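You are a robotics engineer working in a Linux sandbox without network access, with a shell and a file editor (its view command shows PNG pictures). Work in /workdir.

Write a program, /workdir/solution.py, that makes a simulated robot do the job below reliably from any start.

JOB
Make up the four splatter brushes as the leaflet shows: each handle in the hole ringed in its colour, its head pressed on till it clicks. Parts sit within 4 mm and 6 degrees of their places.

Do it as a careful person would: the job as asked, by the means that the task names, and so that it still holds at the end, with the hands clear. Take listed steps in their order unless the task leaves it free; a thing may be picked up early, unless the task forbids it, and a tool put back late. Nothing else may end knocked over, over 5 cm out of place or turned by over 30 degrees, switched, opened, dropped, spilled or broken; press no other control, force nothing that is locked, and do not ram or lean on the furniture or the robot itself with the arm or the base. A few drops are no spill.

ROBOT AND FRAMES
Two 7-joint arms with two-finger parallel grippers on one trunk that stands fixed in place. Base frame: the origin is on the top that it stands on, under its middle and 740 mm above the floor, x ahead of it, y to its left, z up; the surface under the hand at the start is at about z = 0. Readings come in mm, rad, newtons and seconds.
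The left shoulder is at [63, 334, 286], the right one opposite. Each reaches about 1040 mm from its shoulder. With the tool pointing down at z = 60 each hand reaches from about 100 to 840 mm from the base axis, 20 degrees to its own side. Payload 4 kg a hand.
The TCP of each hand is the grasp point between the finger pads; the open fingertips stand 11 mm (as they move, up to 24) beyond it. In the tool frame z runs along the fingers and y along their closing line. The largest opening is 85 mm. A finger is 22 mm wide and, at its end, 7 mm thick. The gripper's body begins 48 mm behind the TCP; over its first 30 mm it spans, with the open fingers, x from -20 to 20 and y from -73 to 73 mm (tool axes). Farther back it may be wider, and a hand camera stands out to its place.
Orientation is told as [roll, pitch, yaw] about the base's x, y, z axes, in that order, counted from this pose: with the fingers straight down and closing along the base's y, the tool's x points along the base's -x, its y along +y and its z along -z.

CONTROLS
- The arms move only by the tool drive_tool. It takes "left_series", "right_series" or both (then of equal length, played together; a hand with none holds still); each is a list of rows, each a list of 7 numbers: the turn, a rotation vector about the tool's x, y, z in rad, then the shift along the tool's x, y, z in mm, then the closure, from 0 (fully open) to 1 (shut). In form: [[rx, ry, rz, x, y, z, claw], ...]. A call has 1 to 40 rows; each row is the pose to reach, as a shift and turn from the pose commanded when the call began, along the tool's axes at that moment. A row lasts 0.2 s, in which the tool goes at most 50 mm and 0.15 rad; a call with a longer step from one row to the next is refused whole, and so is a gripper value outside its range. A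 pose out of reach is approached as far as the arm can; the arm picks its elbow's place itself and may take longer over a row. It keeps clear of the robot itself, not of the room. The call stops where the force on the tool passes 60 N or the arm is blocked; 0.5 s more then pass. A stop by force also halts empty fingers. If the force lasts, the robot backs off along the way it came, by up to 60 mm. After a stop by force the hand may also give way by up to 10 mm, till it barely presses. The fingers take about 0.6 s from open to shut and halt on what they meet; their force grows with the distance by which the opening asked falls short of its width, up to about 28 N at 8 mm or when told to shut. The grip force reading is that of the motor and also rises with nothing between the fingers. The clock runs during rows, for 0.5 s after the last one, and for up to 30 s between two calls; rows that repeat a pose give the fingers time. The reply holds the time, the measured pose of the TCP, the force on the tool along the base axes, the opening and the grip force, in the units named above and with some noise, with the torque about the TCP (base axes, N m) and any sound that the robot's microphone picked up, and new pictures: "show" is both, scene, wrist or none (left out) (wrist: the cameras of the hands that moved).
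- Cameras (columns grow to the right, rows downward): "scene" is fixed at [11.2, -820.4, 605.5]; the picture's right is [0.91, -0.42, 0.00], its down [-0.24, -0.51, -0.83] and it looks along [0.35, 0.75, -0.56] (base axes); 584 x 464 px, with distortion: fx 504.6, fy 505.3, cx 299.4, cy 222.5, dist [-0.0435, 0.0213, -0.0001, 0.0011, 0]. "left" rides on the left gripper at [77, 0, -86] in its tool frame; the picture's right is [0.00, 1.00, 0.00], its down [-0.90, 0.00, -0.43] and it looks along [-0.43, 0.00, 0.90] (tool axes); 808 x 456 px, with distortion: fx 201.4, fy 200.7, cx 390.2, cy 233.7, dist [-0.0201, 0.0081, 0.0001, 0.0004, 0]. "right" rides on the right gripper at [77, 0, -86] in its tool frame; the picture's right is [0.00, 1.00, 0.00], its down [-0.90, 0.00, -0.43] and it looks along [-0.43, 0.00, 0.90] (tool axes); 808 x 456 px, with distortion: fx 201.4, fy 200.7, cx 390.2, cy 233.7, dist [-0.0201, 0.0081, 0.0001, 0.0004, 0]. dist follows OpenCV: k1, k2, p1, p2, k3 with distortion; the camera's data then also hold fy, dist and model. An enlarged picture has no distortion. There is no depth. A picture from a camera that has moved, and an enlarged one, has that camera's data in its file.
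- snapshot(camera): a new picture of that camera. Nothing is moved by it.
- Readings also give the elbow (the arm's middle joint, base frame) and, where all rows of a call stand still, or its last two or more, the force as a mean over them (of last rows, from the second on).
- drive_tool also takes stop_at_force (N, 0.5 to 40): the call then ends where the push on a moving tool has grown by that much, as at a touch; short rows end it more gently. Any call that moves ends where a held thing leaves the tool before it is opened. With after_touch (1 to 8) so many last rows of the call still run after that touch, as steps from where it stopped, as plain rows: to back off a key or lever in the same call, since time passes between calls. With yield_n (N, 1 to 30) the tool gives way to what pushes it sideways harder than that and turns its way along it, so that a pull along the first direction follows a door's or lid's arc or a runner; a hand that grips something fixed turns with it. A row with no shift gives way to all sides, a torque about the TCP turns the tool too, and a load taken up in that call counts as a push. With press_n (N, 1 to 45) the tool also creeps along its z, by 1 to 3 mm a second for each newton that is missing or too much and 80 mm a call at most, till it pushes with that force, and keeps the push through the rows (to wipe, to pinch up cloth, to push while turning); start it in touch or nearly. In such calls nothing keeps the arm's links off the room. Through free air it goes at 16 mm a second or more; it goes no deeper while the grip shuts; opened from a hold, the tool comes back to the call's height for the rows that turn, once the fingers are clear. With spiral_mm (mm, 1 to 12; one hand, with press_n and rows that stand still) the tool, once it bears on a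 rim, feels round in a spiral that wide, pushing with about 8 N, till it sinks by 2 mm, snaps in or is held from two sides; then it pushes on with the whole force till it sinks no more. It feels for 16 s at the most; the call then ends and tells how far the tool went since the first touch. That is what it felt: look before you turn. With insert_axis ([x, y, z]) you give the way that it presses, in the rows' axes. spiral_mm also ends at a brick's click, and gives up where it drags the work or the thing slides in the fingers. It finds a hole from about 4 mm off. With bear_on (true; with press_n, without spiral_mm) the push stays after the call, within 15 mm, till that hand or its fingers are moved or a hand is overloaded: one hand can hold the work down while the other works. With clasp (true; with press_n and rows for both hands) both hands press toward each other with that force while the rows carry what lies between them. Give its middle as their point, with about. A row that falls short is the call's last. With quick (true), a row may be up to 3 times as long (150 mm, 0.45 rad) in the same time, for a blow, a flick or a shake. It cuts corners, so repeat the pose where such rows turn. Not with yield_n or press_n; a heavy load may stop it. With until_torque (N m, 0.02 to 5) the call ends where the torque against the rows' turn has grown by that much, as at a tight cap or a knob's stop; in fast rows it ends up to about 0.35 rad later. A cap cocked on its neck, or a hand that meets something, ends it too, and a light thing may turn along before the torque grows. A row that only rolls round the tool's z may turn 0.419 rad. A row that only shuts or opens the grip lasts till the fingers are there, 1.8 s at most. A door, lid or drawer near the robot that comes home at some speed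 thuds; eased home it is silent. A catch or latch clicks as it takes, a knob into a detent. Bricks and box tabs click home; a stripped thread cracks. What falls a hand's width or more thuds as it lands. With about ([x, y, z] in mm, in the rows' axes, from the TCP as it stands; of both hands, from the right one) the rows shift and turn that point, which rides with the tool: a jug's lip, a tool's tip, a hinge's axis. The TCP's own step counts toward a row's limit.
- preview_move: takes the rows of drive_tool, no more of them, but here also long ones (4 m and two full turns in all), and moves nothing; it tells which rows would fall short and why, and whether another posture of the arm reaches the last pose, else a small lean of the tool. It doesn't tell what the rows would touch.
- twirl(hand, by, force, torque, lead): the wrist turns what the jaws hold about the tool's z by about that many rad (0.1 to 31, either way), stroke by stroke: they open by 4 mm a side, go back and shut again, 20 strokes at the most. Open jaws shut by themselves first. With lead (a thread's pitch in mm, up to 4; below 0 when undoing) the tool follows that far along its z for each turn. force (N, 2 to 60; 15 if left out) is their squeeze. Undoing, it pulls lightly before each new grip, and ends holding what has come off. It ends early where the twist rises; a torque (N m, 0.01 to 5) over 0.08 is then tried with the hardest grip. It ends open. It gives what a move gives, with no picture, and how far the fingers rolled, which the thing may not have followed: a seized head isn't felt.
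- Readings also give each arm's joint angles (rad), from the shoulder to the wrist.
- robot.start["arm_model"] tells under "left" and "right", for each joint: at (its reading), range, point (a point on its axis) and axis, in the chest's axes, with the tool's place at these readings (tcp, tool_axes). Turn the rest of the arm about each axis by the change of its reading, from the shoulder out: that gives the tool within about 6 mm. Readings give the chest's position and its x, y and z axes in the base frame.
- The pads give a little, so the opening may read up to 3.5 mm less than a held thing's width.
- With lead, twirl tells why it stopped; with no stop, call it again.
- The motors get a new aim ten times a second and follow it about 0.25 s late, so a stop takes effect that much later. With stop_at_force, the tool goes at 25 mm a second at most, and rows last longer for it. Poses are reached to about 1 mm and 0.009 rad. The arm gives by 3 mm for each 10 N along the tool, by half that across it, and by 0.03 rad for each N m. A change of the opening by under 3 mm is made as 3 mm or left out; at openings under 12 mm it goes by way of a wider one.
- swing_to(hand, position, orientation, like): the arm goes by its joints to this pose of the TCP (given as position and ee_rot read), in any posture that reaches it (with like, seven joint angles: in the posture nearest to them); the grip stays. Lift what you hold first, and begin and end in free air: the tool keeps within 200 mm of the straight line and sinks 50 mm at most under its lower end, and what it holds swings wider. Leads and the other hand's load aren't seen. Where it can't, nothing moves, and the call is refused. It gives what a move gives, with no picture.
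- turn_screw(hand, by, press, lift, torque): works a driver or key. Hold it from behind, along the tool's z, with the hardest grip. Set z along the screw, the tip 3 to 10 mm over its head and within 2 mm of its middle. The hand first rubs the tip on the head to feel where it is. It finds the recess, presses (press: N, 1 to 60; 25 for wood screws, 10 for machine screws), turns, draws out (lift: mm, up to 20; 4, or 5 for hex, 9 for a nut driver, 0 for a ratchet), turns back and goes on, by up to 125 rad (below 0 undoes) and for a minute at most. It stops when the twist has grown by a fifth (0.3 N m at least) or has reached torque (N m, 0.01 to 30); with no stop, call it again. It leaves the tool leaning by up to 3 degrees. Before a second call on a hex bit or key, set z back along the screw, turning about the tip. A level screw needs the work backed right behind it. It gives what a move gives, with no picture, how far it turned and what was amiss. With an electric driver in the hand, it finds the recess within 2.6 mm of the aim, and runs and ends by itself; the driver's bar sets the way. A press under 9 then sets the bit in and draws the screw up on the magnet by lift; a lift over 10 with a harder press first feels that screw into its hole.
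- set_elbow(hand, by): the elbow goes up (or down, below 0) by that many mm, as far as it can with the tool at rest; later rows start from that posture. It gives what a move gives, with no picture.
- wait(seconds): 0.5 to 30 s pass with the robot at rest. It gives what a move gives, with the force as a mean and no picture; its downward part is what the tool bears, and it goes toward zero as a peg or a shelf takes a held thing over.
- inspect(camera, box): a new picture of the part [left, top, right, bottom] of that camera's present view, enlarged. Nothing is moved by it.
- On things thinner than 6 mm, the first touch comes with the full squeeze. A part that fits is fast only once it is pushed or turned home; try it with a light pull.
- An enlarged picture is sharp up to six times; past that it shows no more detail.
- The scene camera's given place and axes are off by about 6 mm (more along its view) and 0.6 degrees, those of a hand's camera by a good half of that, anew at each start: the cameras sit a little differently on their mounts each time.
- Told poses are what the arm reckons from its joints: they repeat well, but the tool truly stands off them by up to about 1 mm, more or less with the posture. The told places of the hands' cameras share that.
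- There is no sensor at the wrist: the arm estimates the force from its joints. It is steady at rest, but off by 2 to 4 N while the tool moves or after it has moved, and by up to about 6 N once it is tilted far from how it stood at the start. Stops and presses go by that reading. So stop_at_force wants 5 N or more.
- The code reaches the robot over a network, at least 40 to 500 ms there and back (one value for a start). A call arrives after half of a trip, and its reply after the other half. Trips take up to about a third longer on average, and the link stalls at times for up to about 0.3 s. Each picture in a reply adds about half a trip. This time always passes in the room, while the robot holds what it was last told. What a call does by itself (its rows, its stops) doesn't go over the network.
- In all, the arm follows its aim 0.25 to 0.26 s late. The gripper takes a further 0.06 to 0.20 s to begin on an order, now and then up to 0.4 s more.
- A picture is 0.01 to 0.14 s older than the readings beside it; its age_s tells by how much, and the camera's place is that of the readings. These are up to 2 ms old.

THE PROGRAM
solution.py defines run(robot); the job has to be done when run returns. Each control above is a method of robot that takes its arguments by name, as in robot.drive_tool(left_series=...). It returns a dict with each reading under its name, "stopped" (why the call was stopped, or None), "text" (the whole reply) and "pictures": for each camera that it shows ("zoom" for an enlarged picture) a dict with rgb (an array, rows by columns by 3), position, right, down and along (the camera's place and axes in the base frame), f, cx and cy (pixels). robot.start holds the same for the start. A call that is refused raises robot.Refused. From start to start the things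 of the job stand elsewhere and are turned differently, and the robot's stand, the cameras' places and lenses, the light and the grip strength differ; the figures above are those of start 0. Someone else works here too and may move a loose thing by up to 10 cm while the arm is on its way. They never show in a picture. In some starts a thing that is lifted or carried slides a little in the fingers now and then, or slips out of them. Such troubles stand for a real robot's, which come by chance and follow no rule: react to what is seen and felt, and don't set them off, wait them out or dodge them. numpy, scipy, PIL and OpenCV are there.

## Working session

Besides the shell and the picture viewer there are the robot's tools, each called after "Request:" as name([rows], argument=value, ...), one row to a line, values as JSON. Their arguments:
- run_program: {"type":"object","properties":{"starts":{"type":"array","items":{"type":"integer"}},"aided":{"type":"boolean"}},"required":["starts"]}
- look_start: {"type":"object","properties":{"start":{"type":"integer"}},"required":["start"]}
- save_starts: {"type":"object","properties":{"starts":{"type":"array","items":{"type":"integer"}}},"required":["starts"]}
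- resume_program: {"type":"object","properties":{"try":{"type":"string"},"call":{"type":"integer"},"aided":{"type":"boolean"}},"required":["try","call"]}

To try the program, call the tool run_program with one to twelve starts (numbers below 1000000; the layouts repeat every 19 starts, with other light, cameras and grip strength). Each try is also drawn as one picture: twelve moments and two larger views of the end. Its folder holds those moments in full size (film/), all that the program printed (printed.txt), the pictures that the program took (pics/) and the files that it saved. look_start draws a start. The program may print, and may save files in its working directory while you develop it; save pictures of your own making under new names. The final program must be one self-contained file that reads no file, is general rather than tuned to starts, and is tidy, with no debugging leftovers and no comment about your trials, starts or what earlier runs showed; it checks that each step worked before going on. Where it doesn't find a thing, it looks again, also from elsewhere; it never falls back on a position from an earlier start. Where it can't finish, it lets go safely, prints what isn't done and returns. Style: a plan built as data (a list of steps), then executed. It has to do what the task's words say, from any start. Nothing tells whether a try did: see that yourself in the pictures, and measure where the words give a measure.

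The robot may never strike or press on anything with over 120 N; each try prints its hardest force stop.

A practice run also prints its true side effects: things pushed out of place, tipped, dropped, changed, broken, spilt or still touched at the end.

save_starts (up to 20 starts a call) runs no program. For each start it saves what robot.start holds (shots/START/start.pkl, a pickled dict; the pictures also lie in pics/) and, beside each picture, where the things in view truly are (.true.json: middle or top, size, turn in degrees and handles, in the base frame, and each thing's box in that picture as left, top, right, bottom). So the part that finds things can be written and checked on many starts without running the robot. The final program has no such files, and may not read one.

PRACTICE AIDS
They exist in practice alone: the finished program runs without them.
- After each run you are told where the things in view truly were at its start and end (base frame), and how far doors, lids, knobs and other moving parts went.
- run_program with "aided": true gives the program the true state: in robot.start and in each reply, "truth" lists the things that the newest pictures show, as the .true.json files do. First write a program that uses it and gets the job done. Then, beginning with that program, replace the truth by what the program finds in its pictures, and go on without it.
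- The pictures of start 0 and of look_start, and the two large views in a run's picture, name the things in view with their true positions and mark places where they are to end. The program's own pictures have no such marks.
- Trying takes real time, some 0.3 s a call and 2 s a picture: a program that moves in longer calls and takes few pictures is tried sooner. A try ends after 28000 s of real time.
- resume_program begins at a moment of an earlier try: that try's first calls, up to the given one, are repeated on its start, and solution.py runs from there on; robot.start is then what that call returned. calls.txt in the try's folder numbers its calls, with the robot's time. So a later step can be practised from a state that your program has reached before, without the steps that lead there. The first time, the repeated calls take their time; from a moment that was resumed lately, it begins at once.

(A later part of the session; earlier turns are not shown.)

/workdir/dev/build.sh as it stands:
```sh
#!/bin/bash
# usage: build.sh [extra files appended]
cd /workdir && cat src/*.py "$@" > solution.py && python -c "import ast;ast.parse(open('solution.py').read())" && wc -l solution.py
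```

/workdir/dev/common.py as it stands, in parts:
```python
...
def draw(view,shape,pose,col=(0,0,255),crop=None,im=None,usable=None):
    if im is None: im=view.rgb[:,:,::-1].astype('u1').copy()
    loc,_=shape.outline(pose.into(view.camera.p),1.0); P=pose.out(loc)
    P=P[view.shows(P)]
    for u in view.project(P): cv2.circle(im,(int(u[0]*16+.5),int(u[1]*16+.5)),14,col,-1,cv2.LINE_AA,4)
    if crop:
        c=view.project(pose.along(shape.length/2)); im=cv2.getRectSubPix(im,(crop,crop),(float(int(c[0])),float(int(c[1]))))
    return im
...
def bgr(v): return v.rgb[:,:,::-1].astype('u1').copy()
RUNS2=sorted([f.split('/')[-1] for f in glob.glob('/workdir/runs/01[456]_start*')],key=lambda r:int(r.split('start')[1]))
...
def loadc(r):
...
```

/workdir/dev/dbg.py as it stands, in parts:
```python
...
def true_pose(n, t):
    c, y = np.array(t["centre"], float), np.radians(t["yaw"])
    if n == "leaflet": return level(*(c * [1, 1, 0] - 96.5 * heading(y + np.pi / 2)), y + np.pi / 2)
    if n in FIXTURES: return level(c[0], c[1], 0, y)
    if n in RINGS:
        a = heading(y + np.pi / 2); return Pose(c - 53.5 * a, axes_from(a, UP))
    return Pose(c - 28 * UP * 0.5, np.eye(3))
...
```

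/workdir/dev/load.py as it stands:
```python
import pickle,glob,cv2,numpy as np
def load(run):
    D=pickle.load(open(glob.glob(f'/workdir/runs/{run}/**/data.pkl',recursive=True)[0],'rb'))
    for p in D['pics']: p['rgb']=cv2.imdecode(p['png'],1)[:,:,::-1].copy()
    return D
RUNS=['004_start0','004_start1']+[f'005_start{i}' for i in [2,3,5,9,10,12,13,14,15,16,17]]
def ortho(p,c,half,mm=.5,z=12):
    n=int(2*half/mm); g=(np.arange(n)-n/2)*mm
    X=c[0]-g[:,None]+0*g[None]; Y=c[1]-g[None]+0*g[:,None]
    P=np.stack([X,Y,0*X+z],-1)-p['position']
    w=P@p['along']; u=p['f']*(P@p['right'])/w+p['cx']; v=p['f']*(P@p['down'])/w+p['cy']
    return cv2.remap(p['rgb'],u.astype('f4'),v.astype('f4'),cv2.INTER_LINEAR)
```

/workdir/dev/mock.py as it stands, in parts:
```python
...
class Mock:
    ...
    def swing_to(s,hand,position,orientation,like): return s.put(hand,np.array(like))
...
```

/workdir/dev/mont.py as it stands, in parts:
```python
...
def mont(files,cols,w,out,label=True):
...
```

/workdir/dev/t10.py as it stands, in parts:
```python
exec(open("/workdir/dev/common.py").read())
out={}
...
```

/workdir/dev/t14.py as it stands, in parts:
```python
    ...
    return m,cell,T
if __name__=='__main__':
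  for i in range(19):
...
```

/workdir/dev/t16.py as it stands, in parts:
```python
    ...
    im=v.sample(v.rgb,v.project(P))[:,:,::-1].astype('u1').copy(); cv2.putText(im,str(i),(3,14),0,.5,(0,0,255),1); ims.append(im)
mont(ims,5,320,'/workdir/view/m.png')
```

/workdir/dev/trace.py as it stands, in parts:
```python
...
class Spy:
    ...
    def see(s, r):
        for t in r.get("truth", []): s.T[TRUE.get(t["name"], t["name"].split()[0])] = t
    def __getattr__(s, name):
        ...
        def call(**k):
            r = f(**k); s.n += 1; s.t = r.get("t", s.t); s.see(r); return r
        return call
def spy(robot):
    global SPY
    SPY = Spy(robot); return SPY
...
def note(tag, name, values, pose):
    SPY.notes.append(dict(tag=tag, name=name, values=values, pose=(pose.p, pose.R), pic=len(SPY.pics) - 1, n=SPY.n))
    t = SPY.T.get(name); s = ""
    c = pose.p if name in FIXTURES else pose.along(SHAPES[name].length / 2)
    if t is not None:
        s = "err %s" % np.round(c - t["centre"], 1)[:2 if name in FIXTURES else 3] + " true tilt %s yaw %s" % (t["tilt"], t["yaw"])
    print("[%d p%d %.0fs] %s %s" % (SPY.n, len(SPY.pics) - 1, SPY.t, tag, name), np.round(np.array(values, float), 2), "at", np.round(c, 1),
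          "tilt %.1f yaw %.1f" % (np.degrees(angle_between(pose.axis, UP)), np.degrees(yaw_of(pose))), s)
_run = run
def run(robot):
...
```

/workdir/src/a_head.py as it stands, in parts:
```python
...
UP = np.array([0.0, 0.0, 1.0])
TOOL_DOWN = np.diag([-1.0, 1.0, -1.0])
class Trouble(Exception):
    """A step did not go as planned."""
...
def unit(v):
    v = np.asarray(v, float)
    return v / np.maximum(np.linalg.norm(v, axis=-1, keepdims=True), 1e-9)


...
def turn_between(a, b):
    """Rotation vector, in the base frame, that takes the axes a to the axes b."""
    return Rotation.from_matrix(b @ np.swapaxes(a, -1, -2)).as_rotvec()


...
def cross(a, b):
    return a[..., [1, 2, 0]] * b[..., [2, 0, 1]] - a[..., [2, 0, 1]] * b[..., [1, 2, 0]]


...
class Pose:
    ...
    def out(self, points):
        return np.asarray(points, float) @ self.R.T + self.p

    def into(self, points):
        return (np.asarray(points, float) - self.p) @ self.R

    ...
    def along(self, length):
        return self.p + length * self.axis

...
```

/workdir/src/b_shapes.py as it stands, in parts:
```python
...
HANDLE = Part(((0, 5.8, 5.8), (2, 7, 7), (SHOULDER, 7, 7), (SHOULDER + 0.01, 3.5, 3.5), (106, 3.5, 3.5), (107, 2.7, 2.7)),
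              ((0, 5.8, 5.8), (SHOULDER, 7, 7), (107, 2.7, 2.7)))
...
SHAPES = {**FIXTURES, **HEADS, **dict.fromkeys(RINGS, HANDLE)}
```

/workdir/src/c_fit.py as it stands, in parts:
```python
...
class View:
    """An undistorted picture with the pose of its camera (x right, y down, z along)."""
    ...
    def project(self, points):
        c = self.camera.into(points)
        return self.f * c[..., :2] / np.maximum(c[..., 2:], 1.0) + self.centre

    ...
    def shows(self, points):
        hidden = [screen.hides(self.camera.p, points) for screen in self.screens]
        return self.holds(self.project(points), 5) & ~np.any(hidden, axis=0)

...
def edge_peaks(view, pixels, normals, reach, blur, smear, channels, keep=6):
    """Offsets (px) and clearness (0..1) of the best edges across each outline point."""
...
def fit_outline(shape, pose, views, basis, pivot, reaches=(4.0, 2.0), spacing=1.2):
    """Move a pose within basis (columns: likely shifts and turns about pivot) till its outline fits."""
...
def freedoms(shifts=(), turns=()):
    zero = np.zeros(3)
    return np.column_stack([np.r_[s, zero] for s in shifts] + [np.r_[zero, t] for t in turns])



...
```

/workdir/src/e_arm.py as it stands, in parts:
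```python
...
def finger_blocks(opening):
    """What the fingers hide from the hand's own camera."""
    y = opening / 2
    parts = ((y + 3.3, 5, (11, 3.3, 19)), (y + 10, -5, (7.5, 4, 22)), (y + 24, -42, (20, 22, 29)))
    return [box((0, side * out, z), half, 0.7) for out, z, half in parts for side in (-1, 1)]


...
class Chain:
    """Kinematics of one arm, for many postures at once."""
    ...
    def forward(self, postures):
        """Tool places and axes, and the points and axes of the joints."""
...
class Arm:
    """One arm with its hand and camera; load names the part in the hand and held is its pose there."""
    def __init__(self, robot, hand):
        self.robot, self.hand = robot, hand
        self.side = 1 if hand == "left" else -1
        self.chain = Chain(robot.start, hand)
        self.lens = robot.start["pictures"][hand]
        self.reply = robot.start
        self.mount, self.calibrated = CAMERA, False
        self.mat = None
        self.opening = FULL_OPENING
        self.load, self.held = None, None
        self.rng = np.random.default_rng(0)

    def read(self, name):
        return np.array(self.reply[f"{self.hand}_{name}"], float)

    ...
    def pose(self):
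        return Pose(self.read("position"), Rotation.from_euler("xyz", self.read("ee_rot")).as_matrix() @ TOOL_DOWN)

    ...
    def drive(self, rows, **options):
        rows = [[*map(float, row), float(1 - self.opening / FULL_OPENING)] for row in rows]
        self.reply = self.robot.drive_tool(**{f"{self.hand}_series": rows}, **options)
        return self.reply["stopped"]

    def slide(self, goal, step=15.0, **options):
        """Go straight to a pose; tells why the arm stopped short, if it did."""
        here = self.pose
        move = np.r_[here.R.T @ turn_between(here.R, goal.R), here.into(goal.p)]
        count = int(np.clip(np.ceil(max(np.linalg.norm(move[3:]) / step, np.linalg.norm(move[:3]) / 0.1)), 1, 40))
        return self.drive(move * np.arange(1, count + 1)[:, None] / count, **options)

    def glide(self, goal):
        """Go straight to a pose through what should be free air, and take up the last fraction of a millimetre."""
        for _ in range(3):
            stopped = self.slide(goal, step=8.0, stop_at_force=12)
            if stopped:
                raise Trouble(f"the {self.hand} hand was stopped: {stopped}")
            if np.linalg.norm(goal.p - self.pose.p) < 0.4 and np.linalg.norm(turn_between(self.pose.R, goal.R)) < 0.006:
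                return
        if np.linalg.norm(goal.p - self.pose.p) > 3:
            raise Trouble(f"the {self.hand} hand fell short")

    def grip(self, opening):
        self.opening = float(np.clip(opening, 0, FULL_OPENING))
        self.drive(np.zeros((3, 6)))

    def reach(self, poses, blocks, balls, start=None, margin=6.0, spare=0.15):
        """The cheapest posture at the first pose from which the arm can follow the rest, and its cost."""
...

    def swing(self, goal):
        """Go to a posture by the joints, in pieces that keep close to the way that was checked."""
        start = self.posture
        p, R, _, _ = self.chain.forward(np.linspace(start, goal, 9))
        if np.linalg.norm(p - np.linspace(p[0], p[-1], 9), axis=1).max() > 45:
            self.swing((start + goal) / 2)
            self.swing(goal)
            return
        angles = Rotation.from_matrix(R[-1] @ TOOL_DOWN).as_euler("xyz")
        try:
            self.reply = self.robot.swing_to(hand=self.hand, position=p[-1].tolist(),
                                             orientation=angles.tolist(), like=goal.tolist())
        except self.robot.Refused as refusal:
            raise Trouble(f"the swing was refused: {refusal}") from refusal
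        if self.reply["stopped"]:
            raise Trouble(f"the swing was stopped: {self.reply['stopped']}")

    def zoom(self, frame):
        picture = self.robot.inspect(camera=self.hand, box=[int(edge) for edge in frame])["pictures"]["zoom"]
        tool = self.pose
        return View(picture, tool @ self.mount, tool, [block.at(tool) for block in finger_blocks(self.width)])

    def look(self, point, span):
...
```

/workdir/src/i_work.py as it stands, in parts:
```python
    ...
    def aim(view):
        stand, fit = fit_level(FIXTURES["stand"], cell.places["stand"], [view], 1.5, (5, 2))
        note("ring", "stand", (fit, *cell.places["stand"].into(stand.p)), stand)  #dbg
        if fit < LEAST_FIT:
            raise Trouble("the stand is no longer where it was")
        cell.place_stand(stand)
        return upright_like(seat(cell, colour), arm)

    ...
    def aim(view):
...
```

View /workdir/runs/017_start4/film.png

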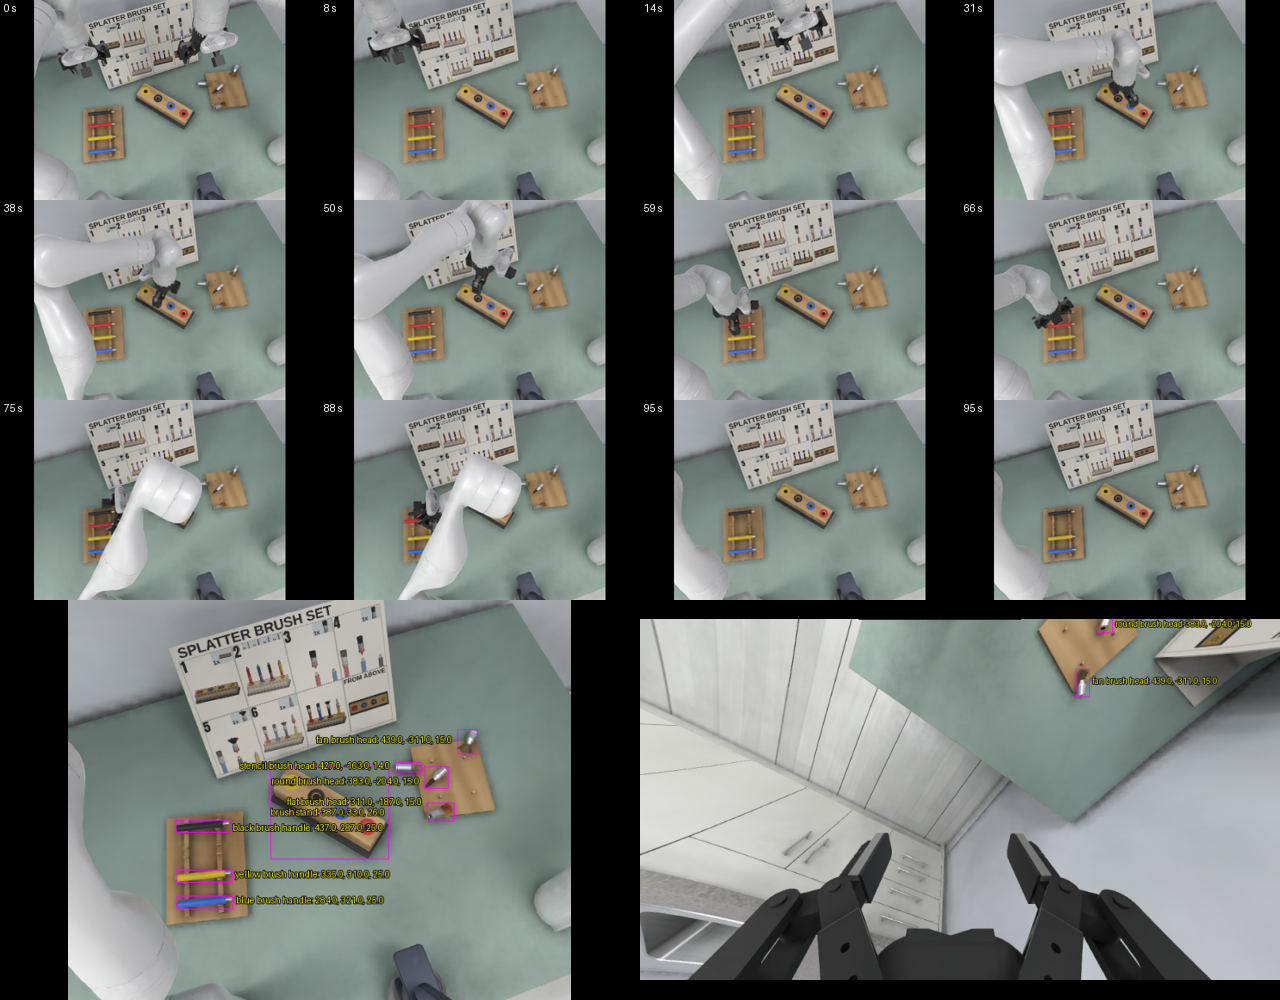

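```bash
cd /workdir && python - <<'E'
s=open('dev/trace.py').read()
s=s.replace('''            r = f(**k); s.n += 1; s.t = r.get("t", s.t); s.see(r); return r
''','''            try: r = f(**k)
            except s.Refused as e:
                h = k.get("hand"); print("REFUSED", name, e, {a: np.array(b) for a, b in k.items()}, "from", h and np.array(s.last[h + "_joint angles"]), h and s.last[h + "_position"]); raise
            s.n += 1; s.t = r.get("t", s.t); s.see(r)
            if "t" in r and "left_position" in r: s.last = r
            if name == "swing_to":
                h = k["hand"]; dq = np.abs(np.array(r[h + "_joint angles"]) - k["like"]).max()
                if VERBOSE or dq > 0.3: print("   swing", s.n, h, np.array(k["position"]), np.array(k["like"]), "dq %.2f" % dq)
            if r.get("stopped") and "stop_at_force" not in k or r.get("stopped") and "touch" not in r["stopped"]: print("   STOPPED", s.n, name, r["stopped"])
            return r
''')
s=s.replace('_run = run','''VERBOSE = True
_slide = Arm.slide
def slide(self, goal, *a, **k):
    here = self.pose; r = _slide(self, goal, *a, **k)
    if VERBOSE: print("   slide", SPY.n, goal.p - here.p, "left", goal.p - self.pose.p, np.degrees(turn_between(self.pose.R, goal.R)), self.read("ft_force"))
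    return r
Arm.slide = slide
_run = run''')
open('dev/trace.py','w').write(s)
E
dev/build.sh dev/trace.py
```

```text
1478 solution.py
```

Request:
run_program(starts=[4], aided=true)

```text
start 4: the program ran to its end; ended at 94 s after 38 calls; force stops 0; side effects: handle red is still touched; picture: runs/018_start4/film.png
truly, at the start (base frame, mm): brush stand middle [387.0, 33.0, 26.0], turned 39.0 degrees; red brush handle middle [385.0, 298.0, 25.0], turned 168.0 degrees; blue brush handle middle [284.0, 321.0, 25.0], turned 168.0 degrees; black brush handle middle [436.0, 287.0, 25.0], turned 168.0 degrees; yellow brush handle middle [335.0, 310.0, 25.0], turned 168.0 degrees; flat brush head middle [311.0, -187.0, 15.0], turned 10.0 degrees; stencil brush head middle [427.0, -163.0, 14.0], turned 73.0 degrees; fan brush head middle [439.0, -311.0, 15.0], turned -139.0 degrees; round brush head middle [383.0, -204.0, 15.0], turned 113.0 degrees; handle board middle [359.0, 304.0, 13.0], turned -102.0 degrees; brush leaflet middle [640.0, 27.0, 133.0], turned -89.0 degrees; brush head board middle [377.0, -243.0, 9.0], turned -101.0 degrees
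truly, at the end (base frame, mm): brush stand middle [387.0, 33.0, 26.0], turned 39.0 degrees; red brush handle middle [258.0, 637.0, 399.0], turned 51.0 degrees; blue brush handle middle [284.0, 321.0, 25.0], turned 168.0 degrees; black brush handle middle [436.0, 287.0, 25.0], turned 168.0 degrees; yellow brush handle middle [335.0, 310.0, 25.0], turned 168.0 degrees; flat brush head middle [311.0, -187.0, 15.0], turned 10.0 degrees; stencil brush head middle [427.0, -163.0, 14.0], turned 73.0 degrees; fan brush head middle [439.0, -311.0, 15.0], turned -139.0 degrees; round brush head middle [383.0, -204.0, 15.0], turned 113.0 degrees
4 err [-4.   0.9] true tilt 0 yaw -101.0
[20 p6 50s] sighted red 1.05 at [383.7 298.1  25. ] tilt 90.0 yaw -12.2 err [-1.3  0.1  0. ] true tilt 90 yaw 168.0
[20 p6 50s] sighted blue 1.03 at [284.6 322.2  25. ] tilt 90.0 yaw -13.9 err [0.6 1.2 0. ] true tilt 90 yaw 168.0
[20 p6 50s] sighted black 1.06 at [434.7 286.1  25. ] tilt 90.0 yaw -12.2 err [-1.3 -0.9  0. ] true tilt 90 yaw 168.0
[20 p6 50s] sighted yellow 1.0 at [335.7 310.1   9. ] tilt 90.0 yaw -12.2 err [  0.7   0.1 -16. ] true tilt 90 yaw 168.0
   swing 21 left [383.43 296.64 110.  ] [-0.47  0.48 -0.75  2.17  0.52  0.68  1.  ] dq 0.01
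   swing 23 left [383.51 296.63 110.  ] [-0.47  0.48 -0.75  2.17  0.52  0.68 -1.  ] dq 0.05
[24 p8 66s] examine red [0.33 1.03 1.  ] at [384.9 298.3  23.9] tilt 89.8 yaw -12.8 err [-0.1  0.3 -1.1] true tilt 90 yaw 168.0
   swing 25 left [388.26 243.72 111.39] [ 0.79  0.46  0.2   2.17  0.57  0.69 -1.86] dq 0.01
   swing 26 left [373.89 249.66 109.52] [ 1.09  0.7   0.37  2.04  0.53  0.95 -2.52] dq 0.04
   slide 27 [ -0.21   0.06 -39.78] left [-0.01  0.26 -0.18] [-0.03 -0.08  0.01] [-0.5  0.   0.7]
[28 p9 78s] pregrasp red [ 0.4   0.4  28.   -0.16 -0.05 -0.36] at [385.  298.6  23.8] tilt 89.8 yaw -12.5 err [ 0.   0.6 -1.2] true tilt 90 yaw 168.0
   slide 29 [  7.22  31.54 -32.13] left [ 0.42 -0.76  0.47] [-0.03 -0.08  0.2 ] [ 0.8 -1.6 -1.3]
   slide 30 [ 0.42 -0.76  0.47] left [-0.28  0.64 -0.93] [ 0.13  0.39 -0.23] [-0.2 -0.6  0.3]
   slide 31 [-0.28  0.64 -0.93] left [-0.48 -0.56  0.27] [-0.09 -0.06 -0.2 ] [-1.8 -2.  -1.3]
[32 p9 83s] shut red [13.9 -1.1 -1.7 -0.8] at [385.  298.6  23.8] tilt 89.8 yaw -12.5 err [ 0.  -0.4 -1.2] true tilt 90 yaw 168.0
   slide 33 [ 0.  0. 60.] left [0.8 0.5 0.1] [0. 0. 0.] [-0.2 -0.9 -1.4]
   slide 34 [0.8 0.5 0.1] left [-0.7  0.1 -0.2] [0.01 0.04 0.04] [-0.7 -1.5 -0.9]
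   slide 35 [-0.7  0.1 -0.2] left [ 0.5 -0.3  0.2] [0.01 0.04 0.04] [ 1.7 -0.6 -0.6]
REFUSED swing_to it found no way there; nothing moved {'hand': array('left', dtype='<U4'), 'position': array([306.68, -27.83, 181.52]), 'orientation': array([ 0.  , -0.79,  0.39]), 'like': array([1.48, 0.59, 0.02, 1.82, 0.82, 1.16, 0.78])} from [ 1.06  0.72  0.43  2.1   0.56  0.84 -2.51] [381.0, 281.8, 97.0]
TROUBLE the swing was refused: it found no way there; nothing moved
   swing 36 left [373.77 497.25 248.8 ] [ 0.56  0.55  1.01  1.74  0.09  1.3  -2.6 ] dq 0.01
   swing 37 left [260. 640. 420.] [ 0.06  0.37  1.59  1.38 -0.38  1.75 -2.68] dq 0.00
END 37 calls 10 pics 93.5 s; cpu 13
```

```bash
cd /workdir && cat > dev/x1.py <<'E'

def run(robot):
    print(list(robot.start.keys()))
    robot = spy(robot); robot.last = robot.start
    arm = Arm.__new__(Arm); arm.robot, arm.hand, arm.reply, arm.opening = robot, "left", robot.start, 0.0
    try: arm.chain = Chain(robot.start, "left")
    except KeyError as e: print("no", e); return
    p0 = arm.pose
    def rel(v, n=1, hold=0, **k):
        a = arm.pose; m = np.r_[0, 0, 0, a.R.T @ v]
        arm.drive([m * (i + 1) / n for i in range(n)] + [m] * hold, **k); print("cmd", np.array(v), n, hold, k, "moved", arm.pose.p - a.p, "tot", arm.pose.p - p0.p)
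    for _ in range(2): rel([0, 0, 0], 3)
    rel([20, 0, 0], 3); rel([0, 0, 0], 3); rel([0, 0, 0], 3)
    rel([-20, 0, 0], 3, 5); rel([0, 0, 0], 3)
    rel([0, 20, 0], 3, 0, stop_at_force=12); rel([0, 0, 0], 3); rel([0, -20, 0], 3, 4, stop_at_force=12); rel([0, 0, 0], 3)
    for v in ([.5, 0, 0], [.5, 0, 0], [-.5, 0, 0], [-.5, 0, 0], [0, .5, 0], [0, -.5, 0], [0, 0, .5], [0, 0, -.5], [1, 0, 0], [-1, 0, 0]): rel(v)
    for v in ([.5, 0, 0], [-.5, 0, 0], [0, .5, 0], [0, -.5, 0]): rel(v, 1, 4)
    q0, q1 = arm.posture, np.array([1.48, 0.59, 0.02, 1.82, 0.82, 1.16, 0.78])
    for share in (0.9, 0.8, 0.7, 0.5, 0.25):
        try:
            arm.swing(q0 + share * (q1 - q0)); print("ok", share); break
        except Trouble as e: print(share, e)
    try: arm.swing(q1); print("ok rest")
    except Trouble as e: print(e)
E
dev/build.sh dev/trace.py dev/x1.py
```

```text
1502 solution.py
```

Request:
resume_program(try="018_start4", call=35)

```text
start 4: the program ran to its end; ended at 130 s after 27 calls; force stops 0; side effects: handle red is still touched; picture: runs/019_start4/film.png
truly, at the start (base frame, mm): brush stand middle [387.0, 33.0, 26.0], turned 39.0 degrees; red brush handle middle [385.0, 298.0, 25.0], turned 168.0 degrees; blue brush handle middle [284.0, 321.0, 25.0], turned 168.0 degrees; black brush handle middle [436.0, 287.0, 25.0], turned 168.0 degrees; yellow brush handle middle [335.0, 310.0, 25.0], turned 168.0 degrees; flat brush head middle [311.0, -187.0, 15.0], turned 10.0 degrees; stencil brush head middle [427.0, -163.0, 14.0], turned 73.0 degrees; fan brush head middle [439.0, -311.0, 15.0], turned -139.0 degrees; round brush head middle [383.0, -204.0, 15.0], turned 113.0 degrees; handle board middle [359.0, 304.0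, 13.0], turned -102.0 degrees; brush leaflet middle [640.0, 27.0, 133.0], turned -89.0 degrees; brush head board middle [377.0, -243.0, 9.0], turned -101.0 degrees
truly, at the end (base frame, mm): brush stand middle [387.0, 33.0, 26.0], turned 39.0 degrees; red brush handle middle [319.0, -24.0, 165.0], turned 18.0 degrees; blue brush handle middle [284.0, 321.0, 25.0], turned 168.0 degrees; black brush handle middle [436.0, 287.0, 25.0], turned 168.0 degrees; yellow brush handle middle [335.0, 310.0, 25.0], turned 168.0 degrees; flat brush head middle [311.0, -187.0, 15.0], turned 10.0 degrees; stencil brush head middle [427.0, -163.0, 14.0], turned 73.0 degrees; fan brush head middle [439.0, -311.0, 15.0], turned -139.0 degrees; round brush head middle [383.0, -204.0, 15.0], turned 113.0 degrees; brush head board middle [377.0, -243.0, 9.0], turned -101.0 degrees; brush leaflet middle [640.0, 27.0, 133.0], turned -89.0 degrees; handle board middle [360.0, 304.0, 13.0], turned -102.0 degrees
['stopped', 'text', 't', 'left_position', 'left_ee_rot', 'left_ft_force', 'left_moment', 'left_grip_width', 'left_gripper_force', 'left_joint angles', 'left_elbow', 'right_position', 'right_ee_rot', 'right_ft_force', 'right_moment', 'right_grip_width', 'right_gripper_force', 'right_joint angles', 'right_elbow', "left joints allow a turn about the tool's z of", 'chest position', 'chest axes', 'pictures', 'arm_model']
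cmd [0 0 0] 3 0 {} moved [0.1 0.  0. ] tot [0.1 0.  0. ]
cmd [0 0 0] 3 0 {} moved [0. 0. 0.] tot [0.1 0.  0. ]
cmd [20  0  0] 3 0 {} moved [20.2  0.1 -0.4] tot [20.3  0.1 -0.4]
cmd [0 0 0] 3 0 {} moved [-0.2  0.   0. ] tot [20.1  0.1 -0.4]
cmd [0 0 0] 3 0 {} moved [0. 0. 0.] tot [20.1  0.1 -0.4]
cmd [-20   0   0] 3 5 {} moved [-19.6   0.1  -0.3] tot [ 0.5  0.2 -0.7]
cmd [0 0 0] 3 0 {} moved [ 0.  -0.1  0.1] tot [ 0.5  0.1 -0.6]
cmd [ 0 20  0] 3 0 {'stop_at_force': 12} moved [-0.6 20.   0.4] tot [-0.1 20.1 -0.2]
cmd [0 0 0] 3 0 {} moved [ 0.  -0.1  0.1] tot [-0.1 20.  -0.1]
cmd [  0 -20   0] 3 4 {'stop_at_force': 12} moved [ -0.4 -20.2   0.2] tot [-0.5 -0.2  0.1]
cmd [0 0 0] 3 0 {} moved [ 0.   0.  -0.1] tot [-0.5 -0.2  0. ]
cmd [0.5 0.  0. ] 1 0 {} moved [ 1.  -0.3  0.1] tot [ 0.5 -0.5  0.1]
cmd [0.5 0.  0. ] 1 0 {} moved [ 0.  -0.1  0. ] tot [ 0.5 -0.6  0.1]
cmd [-0.5  0.   0. ] 1 0 {} moved [0. 0. 0.] tot [ 0.5 -0.6  0.1]
cmd [-0.5  0.   0. ] 1 0 {} moved [0. 0. 0.] tot [ 0.5 -0.6  0.1]
cmd [0.  0.5 0. ] 1 0 {} moved [0. 0. 0.] tot [ 0.5 -0.6  0.1]
cmd [ 0.  -0.5  0. ] 1 0 {} moved [0. 0. 0.] tot [ 0.5 -0.6  0.1]
cmd [0.  0.  0.5] 1 0 {} moved [0. 0. 0.] tot [ 0.5 -0.6  0.1]
cmd [ 0.   0.  -0.5] 1 0 {} moved [0. 0. 0.] tot [ 0.5 -0.6  0.1]
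cmd [1 0 0] 1 0 {} moved [0. 0. 0.] tot [ 0.5 -0.6  0.1]
cmd [-1  0  0] 1 0 {} moved [0. 0. 0.] tot [ 0.5 -0.6  0.1]
cmd [0.5 0.  0. ] 1 4 {} moved [0. 0. 0.] tot [ 0.5 -0.6  0.1]
cmd [-0.5  0.   0. ] 1 4 {} moved [0. 0. 0.] tot [ 0.5 -0.6  0.1]
cmd [0.  0.5 0. ] 1 4 {} moved [0. 0. 0.] tot [ 0.5 -0.6  0.1]
cmd [ 0.  -0.5  0. ] 1 4 {} moved [0. 0. 0.] tot [ 0.5 -0.6  0.1]
   swing 26 left [326.7    0.09 169.49] [1.44 0.6  0.06 1.85 0.79 1.13 0.45] dq 0.00
ok 0.9
   swing 27 left [307.29 -28.29 182.21] [1.48 0.59 0.02 1.82 0.82 1.16 0.78] dq 0.02
ok rest
```

```bash
cd /workdir && cat > dev/sub.py <<'E'
def sub(f,a,b,c=1):
    f='/workdir/'+f; s=open(f).read(); assert a in s,(f,a); open(f,'w').write(s.replace(a,b,c))
def between(f,a,b,new):
    f='/workdir/'+f; s=open(f).read(); i=s.index(a); j=s.index(b,i) if b else len(s); open(f,'w').write(s[:i]+new+s[j:])
E
python - <<'E'
exec(open('/workdir/dev/sub.py').read())
e='src/e_arm.py'
sub(e,'''        self.reply = robot.start
''','''        self.reply = robot.start
        self.aim = self.pose
''')
between(e,'    def slide(','    def grip(','''    def slide(self, goal, step=15.0, **options):
        """Go straight to a pose; tells why the arm stopped short, if it did."""
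        move = np.r_[self.aim.R.T @ turn_between(self.aim.R, goal.R), self.aim.into(goal.p)]
        count = int(np.clip(np.ceil(max(np.linalg.norm(move[3:]) / step, np.linalg.norm(move[:3]) / 0.1)), 1, 40))
        stopped = self.drive(move * np.arange(1, count + 1)[:, None] / count, **options)
        self.aim = self.pose if stopped or not self.at(goal) else goal
        return stopped

    def at(self, goal):
        return np.linalg.norm(goal.p - self.pose.p) < 1.2 and np.linalg.norm(turn_between(self.pose.R, goal.R)) < 0.015

    def glide(self, goal):
        """Go straight to a pose through what should be free air."""
        for _ in range(2):
            stopped = self.slide(goal, step=8.0, stop_at_force=12)
            if stopped:
                raise Trouble(f"the {self.hand} hand was stopped: {stopped}")
            if self.at(goal):
                return
        if np.linalg.norm(goal.p - self.pose.p) > 3:
            raise Trouble(f"the {self.hand} hand fell short")

''')
between(e,'    def swing(','    def zoom(','''    def swing(self, goal):
        """Go to a posture by the joints, in pieces that keep close to the way that was checked."""
        start = self.posture
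        p, R, _, _ = self.chain.forward(np.linspace(start, goal, 9))
        widest, bow = np.abs(goal - start).max(), np.linalg.norm(p - np.linspace(p[0], p[-1], 9), axis=1).max()
        if widest < 2.6 and bow < 45:
            angles = Rotation.from_matrix(R[-1] @ TOOL_DOWN).as_euler("xyz")
            try:
                self.reply = self.robot.swing_to(hand=self.hand, position=p[-1].tolist(),
                                                 orientation=angles.tolist(), like=goal.tolist())
            except self.robot.Refused as refusal:
                if widest < 0.5:
                    raise Trouble(f"the swing was refused: {refusal}") from refusal
            else:
                self.aim = self.pose
                if self.reply["stopped"]:
                    raise Trouble(f"the swing was stopped: {self.reply['stopped']}")
                return
        self.swing((start + goal) / 2)
        self.swing(goal)

''')
sub('dev/trace.py','VERBOSE = True','VERBOSE = False')
sub('dev/trace.py','if VERBOSE: print("   slide"','if VERBOSE or not r and np.linalg.norm(goal.p - self.pose.p) > 0.9: print("   slide"')
sub('dev/trace.py','''    t = SPY.T.get(name); s = ""''','''    if tag in QUIET: return
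    t = SPY.T.get(name); s = ""''')
sub('dev/trace.py','VERBOSE = False','VERBOSE = False; QUIET = ("fixture", "sighted")')
E
dev/build.sh dev/trace.py
```

```text
1488 solution.py
```

Request:
run_program(starts=[4], aided=true)

```text
start 4: the program ran to its end; ended at 123 s after 54 calls; force stops 0; side effects: handle red is still touched; picture: runs/020_start4/film.png
truly, at the start (base frame, mm): brush stand middle [387.0, 33.0, 26.0], turned 39.0 degrees; red brush handle middle [385.0, 298.0, 25.0], turned 168.0 degrees; blue brush handle middle [284.0, 321.0, 25.0], turned 168.0 degrees; black brush handle middle [436.0, 287.0, 25.0], turned 168.0 degrees; yellow brush handle middle [335.0, 310.0, 25.0], turned 168.0 degrees; flat brush head middle [311.0, -187.0, 15.0], turned 10.0 degrees; stencil brush head middle [427.0, -163.0, 14.0], turned 73.0 degrees; fan brush head middle [439.0, -311.0, 15.0], turned -139.0 degrees; round brush head middle [383.0, -204.0, 15.0], turned 113.0 degrees; handle board middle [359.0, 304.0, 13.0], turned -102.0 degrees; brush leaflet middle [640.0, 27.0, 133.0], turned -89.0 degrees; brush head board middle [377.0, -243.0, 9.0], turned -101.0 degrees
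truly, at the end (base frame, mm): brush stand middle [387.0, 33.0, 26.0], turned 39.0 degrees; red brush handle middle [258.0, 637.0, 398.0], turned 47.0 degrees; blue brush handle middle [284.0, 321.0, 25.0], turned 168.0 degrees; black brush handle middle [436.0, 287.0, 25.0], turned 168.0 degrees; yellow brush handle middle [335.0, 310.0, 25.0], turned 168.0 degrees; flat brush head middle [311.0, -187.0, 15.0], turned 10.0 degrees; stencil brush head middle [427.0, -163.0, 14.0], turned 73.0 degrees; fan brush head middle [439.0, -311.0, 15.0], turned -139.0 degrees; round brush head middle [383.0, -204.0, 15.0], turned 113.0 degrees
t 0.5 yaw 112.5 err [ 2.7  1.8 -0.4] true tilt 9 yaw 16.0
[38 p11 101s] ring stand [ 0.48 -0.14  0.07 -0.12] at [388.3  32.7  -0.3] tilt 0.0 yaw 38.1 err [ 1.3 -0.3] true tilt 0 yaw 39.0
   slide 39 [-0.26 -0.64 -1.  ] left [ 0.84 -0.84 -0.6 ] [-0.2  -0.38 -0.15] [-0.6 -1.7 -0.2]
[40 p11 103s] hover red [-0.26 -0.64 -1.   -0.11 -0.47 -0.  ] at [317.6 -23.2 118.5] tilt 0.1 yaw 112.5 err [ 2.6  1.8 -0.5] true tilt 8 yaw 16.0
   STOPPED 41 drive_tool stopped in row 7 (left hand): the force on the tool changed by as much as was asked; the commanded pose now lies on the row's line, as far along as the tool got
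[41 p11 105s] insert red [ 1.  31.6 -1.9  0.3  2.4] at [317.4 -22.8 105.3] tilt 0.0 yaw 112.6 err [3.4 1.2 0.3] true tilt 8 yaw 16.0
   slide 42 [ 0.14 -0.04 13.4 ] left [-0.56  0.26  0.8 ] [0.18 0.02 0.17] [-0.7  0.1 -1. ]
[43 p12 106s] gauge red [ 0.57  0.48  0.42  0.32  0.31  0.5   0.51  0.56  0.07  0.08 -0.03 -0.08  0.51  0.05] at [318.5 -23.1 117.8] tilt 0.6 yaw 112.3 err [ 3.5  1.9 -0.2] true tilt 9 yaw 15.0
[43 p12 106s] ring stand [ 0.49 -0.03  0.08 -0.1 ] at [388.3  32.8  -0.4] tilt 0.0 yaw 38.2 err [ 1.3 -0.2] true tilt 0 yaw 39.0
[44 p12 108s] hover red [-1.13  0.09  0.59  0.28 -0.49  0.  ] at [318.1 -22.7 118.6] tilt 0.3 yaw 112.3 err [4.1 1.3 0.6] true tilt 8 yaw 15.0
   STOPPED 45 drive_tool stopped in row 8 (left hand): the force on the tool changed by as much as was asked; the commanded pose now lies on the row's line, as far along as the tool got
[45 p12 110s] insert red [ 1.   31.91 -0.1   1.3   3.8 ] at [318.  -23.4 105.5] tilt 0.1 yaw 112.3 err [4.  1.6 0.5] true tilt 8 yaw 15.0
[47 p13 110s] gauge red [ 0.58  0.51  0.49  0.41  0.29  0.49  0.5   0.5  -0.05  0.13  0.11 -0.11  0.33  0.08] at [317.6 -22.2 118.4] tilt 0.2 yaw 112.4 err [3.6 1.8 0.4] true tilt 8 yaw 15.0
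[47 p13 110s] ring stand [ 0.49  0.38 -0.18 -0.03] at [388.7  32.9  -0.5] tilt 0.0 yaw 38.2 err [ 1.7 -0.1] true tilt 0 yaw 39.0
[48 p13 112s] hover red [ 0.28 -0.68  0.13  0.1  -0.18  0.  ] at [317.6 -22.3 118. ] tilt 0.3 yaw 112.3 err [3.6 1.7 0. ] true tilt 8 yaw 15.0
   STOPPED 49 drive_tool stopped in row 7 (left hand): the force on the tool changed by as much as was asked; the commanded pose now lies on the row's line, as far along as the tool got
[49 p13 114s] insert red [ 1.   31.97  0.3  -0.5   4.1 ] at [318.2 -22.6 105.5] tilt 0.1 yaw 112.3 err [4.2 1.4 0.5] true tilt 8 yaw 15.0
TROUBLE the red handle does not go into its hole
END 54 calls 14 pics 123.4 s; cpu 15
```

```bash
cd /workdir && cat > dev/ov.py <<'E'
exec(open("/workdir/dev/common.py").read())
def loadr(r):
    D=pickle.load(open(glob.glob(f'/workdir/runs/{r}*/data.pkl')[0],'rb'))
    class L(dict):
        def __missing__(s,k):
            p=dict(D['pics'][k]); p['rgb']=cv2.imdecode(p['png'],1)[:,:,::-1]
            s[k]=View(p,Pose(*p['camera']),Pose(*p['tool']),[b.at(Pose(*p['tool'])) for b in finger_blocks(p['w'])]); return s[k]
    D['V']=L(); return D
if __name__=='__main__':
    D=loadr(sys.argv[1]); ims=[]
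    for k in map(int,sys.argv[4:]):
        v=D['V'][k]; im=bgr(v)
        for n in D['notes']:
            if n['pic']==k and n['tag'] in('gauge','ring','spigot','pregrasp','examine','spot','upright','check'): draw(v,SHAPES[n['name']],Pose(*n['pose']),col=(0,255,0),im=im)
        cv2.putText(im,str(k),(3,18),0,.7,(0,255,255),2); ims.append(im)
    mont(ims,int(sys.argv[2]),int(sys.argv[3]),'/workdir/view/m.png')
E
cut -c1-200 runs/020_start4/printed.txt | head -14; python dev/ov.py 020_start4 2 808 9 10 11 13
```

```text
[20 p6 50s] calibrated stand 0.0 at [387.1  33.    0. ] tilt 0.0 yaw 38.4 err [ 0.1 -0. ] true tilt 0 yaw 39.0
[24 p8 67s] examine red [0.33 1.03 1.  ] at [384.7 298.1  23.7] tilt 89.8 yaw -12.7 err [-0.3  0.1 -1.3] true tilt 90 yaw 168.0
[28 p9 78s] pregrasp red [ 0.38  0.4  28.    0.39 -0.03 -0.24] at [385.2 298.2  23.6] tilt 89.8 yaw -12.6 err [ 0.2  0.2 -1.4] true tilt 90 yaw 168.0
   slide 29 [  7.48  31.85 -31.52] left [0.28 0.85 0.88] [-0.03  0.3   0.08] [ 0.5 -1.4  1.3]
   slide 30 [0.28 0.85 0.88] left [-0.12 -0.15 -0.92] [ 0.27 -0.23 -0.25] [ 0.7 -1.9 -2.1]
[31 p9 83s] shut red [13.9 -0.1 -0.9 -1.9] at [385.2 298.2  23.6] tilt 89.8 yaw -12.6 err [ 0.2 -0.8 -1.4] true tilt 90 yaw 168.0
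   slide 32 [ 0.  0. 60.] left [-0.2 -0.4 -0.8] [0. 0. 0.] [ 0.8  0.  -1.4]
[36 p10 100s] gauge red [ 0.48  0.42  0.59  0.33  0.43  0.43  0.5   0.34 -7.21  0.33  5.86 -0.2  -8.17  0.17] at [319.7 -21.7 119.9] tilt 8.0 yaw 112.6 err [ 2.7  1.3 -0.1] true tilt 0 yaw 16.0
[36 p10 100s] ring stand [ 0.45 -0.27  0.18 -0.17] at [388.5  32.8  -0.2] tilt 0.0 yaw 38.2 err [ 1.5 -0.2] true tilt 0 yaw 39.0
   slide 37 [ 0.35 -0.12  0.94] left [ 0.45 -0.62 -0.76] [-0.07 -0.28  0.12] [-1.5 -0.6 -0.9]
[37 p10 101s] hover red [ 0.35 -0.12  0.94 -3.52  7.16  0.03] at [317.2 -22.3 119.5] tilt 0.3 yaw 112.5 err [ 3.2  1.7 -0.5] true tilt 9 yaw 16.0
[38 p11 101s] gauge red [ 0.58  0.47  0.43  0.38  0.28  0.48  0.5   0.53 -0.27  0.05  0.1  -0.09  0.16  0.06] at [317.7 -22.2 119.6] tilt 0.5 yaw 112.5 err [ 2.7  1.8 -0.4] true tilt 9 yaw 16.0
[38 p11 101s] ring stand [ 0.48 -0.14  0.07 -0.12] at [388.3  32.7  -0.3] tilt 0.0 yaw 38.1 err [ 1.3 -0.3] true tilt 0 yaw 39.0
   slide 39 [-0.26 -0.64 -1.  ] left [ 0.84 -0.84 -0.6 ] [-0.2  -0.38 -0.15] [-0.6 -1.7 -0.2]
```

View /workdir/view/m.png

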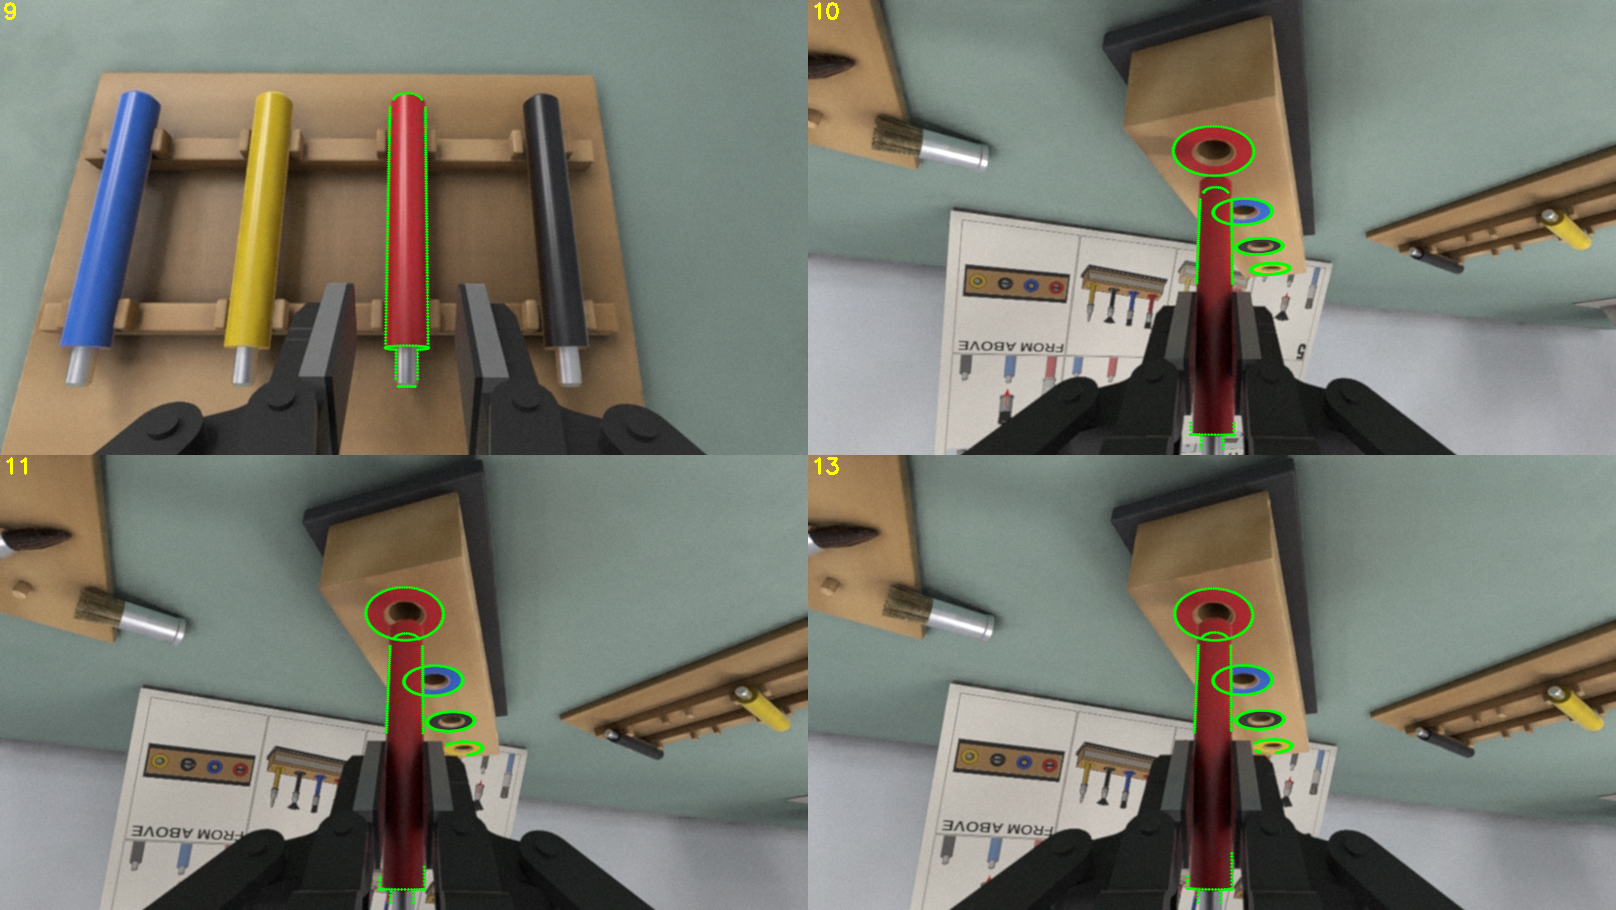

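```bash
cd /workdir/dev && cat > t17.py <<'E'
exec(open("/workdir/dev/common.py").read())
rows=[]
for r in RUNS2[::2]:
    D=loadc(r); T=D['truth']
    for n in ('black','yellow'):
        V=D['V'](n); p=true_pose(n,T[n])
        p,s=fit_outline(HANDLE,p,V,freedoms(np.diag([1,1,.02]),[.02*UP]),p.along(50),(3,))
        for v in V:
            eye=p.into(v.camera.p); side=unit(np.cross(UP,eye*[1,1,0]))
            for z in (1,2,3,5,10,20,30,40,50,60,70,80,88,92,94,97,100,103,105):
                r0=7 if z<95 else 3.3; w=[]
                for sg in (1,-1):
                    P=p.out(sg*r0*side+z*UP); px=v.project(P[None]); sc=v.f/v.camera.into(P)[2]
                    d=v.project(p.out(sg*(r0+.1)*side+z*UP)[None])-px; t=v.project(p.out(sg*r0*side+(z+.1)*UP)[None])-px
                    nr=unit(t)[:,::-1]*[1,-1]; k=(d*nr).sum()/.1
                    o,c=edge_peaks(v,px,nr,8,1.2,2,3,1)
                    if c[0,0]>.5 and v.shows(P[None])[0]: w.append(r0+o[0,0]/k)
                if len(w)==2: rows.append((n=='black',z,np.mean(w)))
rows=np.array(rows)
for z in np.unique(rows[:,1]):
    print(z,*[(np.round(np.percentile(rows[(rows[:,1]==z)&(rows[:,0]==b),2],[25,50,75]),2),((rows[:,1]==z)&(rows[:,0]==b)).sum()) if ((rows[:,1]==z)&(rows[:,0]==b)).any() else None for b in (0,1)])
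E
python t17.py; python - <<'E'
import sys; sys.argv=['x']; __name__='x'
exec(open('/workdir/dev/ov.py').read())
D=loadr('020_start4'); ims=[]
for k,c in ((9,(405,105)),(9,(405,365)),(10,(407,190)),(10,(405,415))):
    ims.append(cv2.resize(cv2.getRectSubPix(bgr(D['V'][k]),(90,80),c),None,fx=4,fy=4,interpolation=cv2.INTER_CUBIC))
mont(ims,4,360,'/workdir/view/m.png')
E
```

```text
1.0 (array([6.38, 6.43, 6.49]), np.int64(12)) (array([6.41, 6.49, 6.57]), np.int64(9))
2.0 (array([6.51, 6.56, 6.62]), np.int64(26)) (array([6.56, 6.63, 6.68]), np.int64(19))
3.0 (array([6.64, 6.68, 6.71]), np.int64(29)) (array([6.64, 6.67, 6.7 ]), np.int64(27))
5.0 (array([6.63, 6.66, 6.73]), np.int64(29)) (array([6.63, 6.66, 6.7 ]), np.int64(29))
10.0 (array([6.65, 6.68, 6.75]), np.int64(29)) (array([6.61, 6.65, 6.69]), np.int64(26))
20.0 (array([6.71, 6.79, 6.94]), np.int64(12)) (array([7.36, 7.43, 7.45]), np.int64(16))
30.0 (array([6.65, 6.71, 6.84]), np.int64(29)) (array([6.54, 6.58, 6.69]), np.int64(22))
40.0 (array([6.63, 6.67, 6.7 ]), np.int64(28)) (array([6.55, 6.61, 6.65]), np.int64(28))
50.0 (array([6.61, 6.64, 6.69]), np.int64(29)) (array([6.57, 6.63, 6.65]), np.int64(28))
60.0 (array([6.63, 6.66, 6.71]), np.int64(30)) (array([6.57, 6.62, 6.66]), np.int64(26))
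70.0 (array([6.67, 6.72, 6.85]), np.int64(30)) (array([6.56, 6.61, 6.83]), np.int64(22))
80.0 (array([6.66, 6.7 , 6.81]), np.int64(18)) (array([7.13, 7.32, 7.46]), np.int64(14))
88.0 (array([6.62, 6.66, 6.76]), np.int64(27)) (array([6.63, 6.7 , 6.83]), np.int64(13))
92.0 (array([6.61, 6.67, 6.75]), np.int64(29)) (array([6.62, 6.65, 6.7 ]), np.int64(23))
94.0 (array([6.63, 6.68, 6.78]), np.int64(30)) (array([6.63, 6.67, 6.71]), np.int64(28))
97.0 (array([3.04, 3.07, 3.1 ]), np.int64(8)) (array([3.06, 3.15, 3.21]), np.int64(14))
100.0 (array([2.92, 2.97, 3.12]), np.int64(11)) (array([3.08, 3.14, 3.19]), np.int64(25))
103.0 (array([2.88, 2.99, 3.1 ]), np.int64(12)) (array([3.1 , 3.16, 3.2 ]), np.int64(23))
105.0 (array([2.86, 2.96, 3.07]), np.int64(12)) (array([3.01, 3.16, 3.19]), np.int64(21))
```

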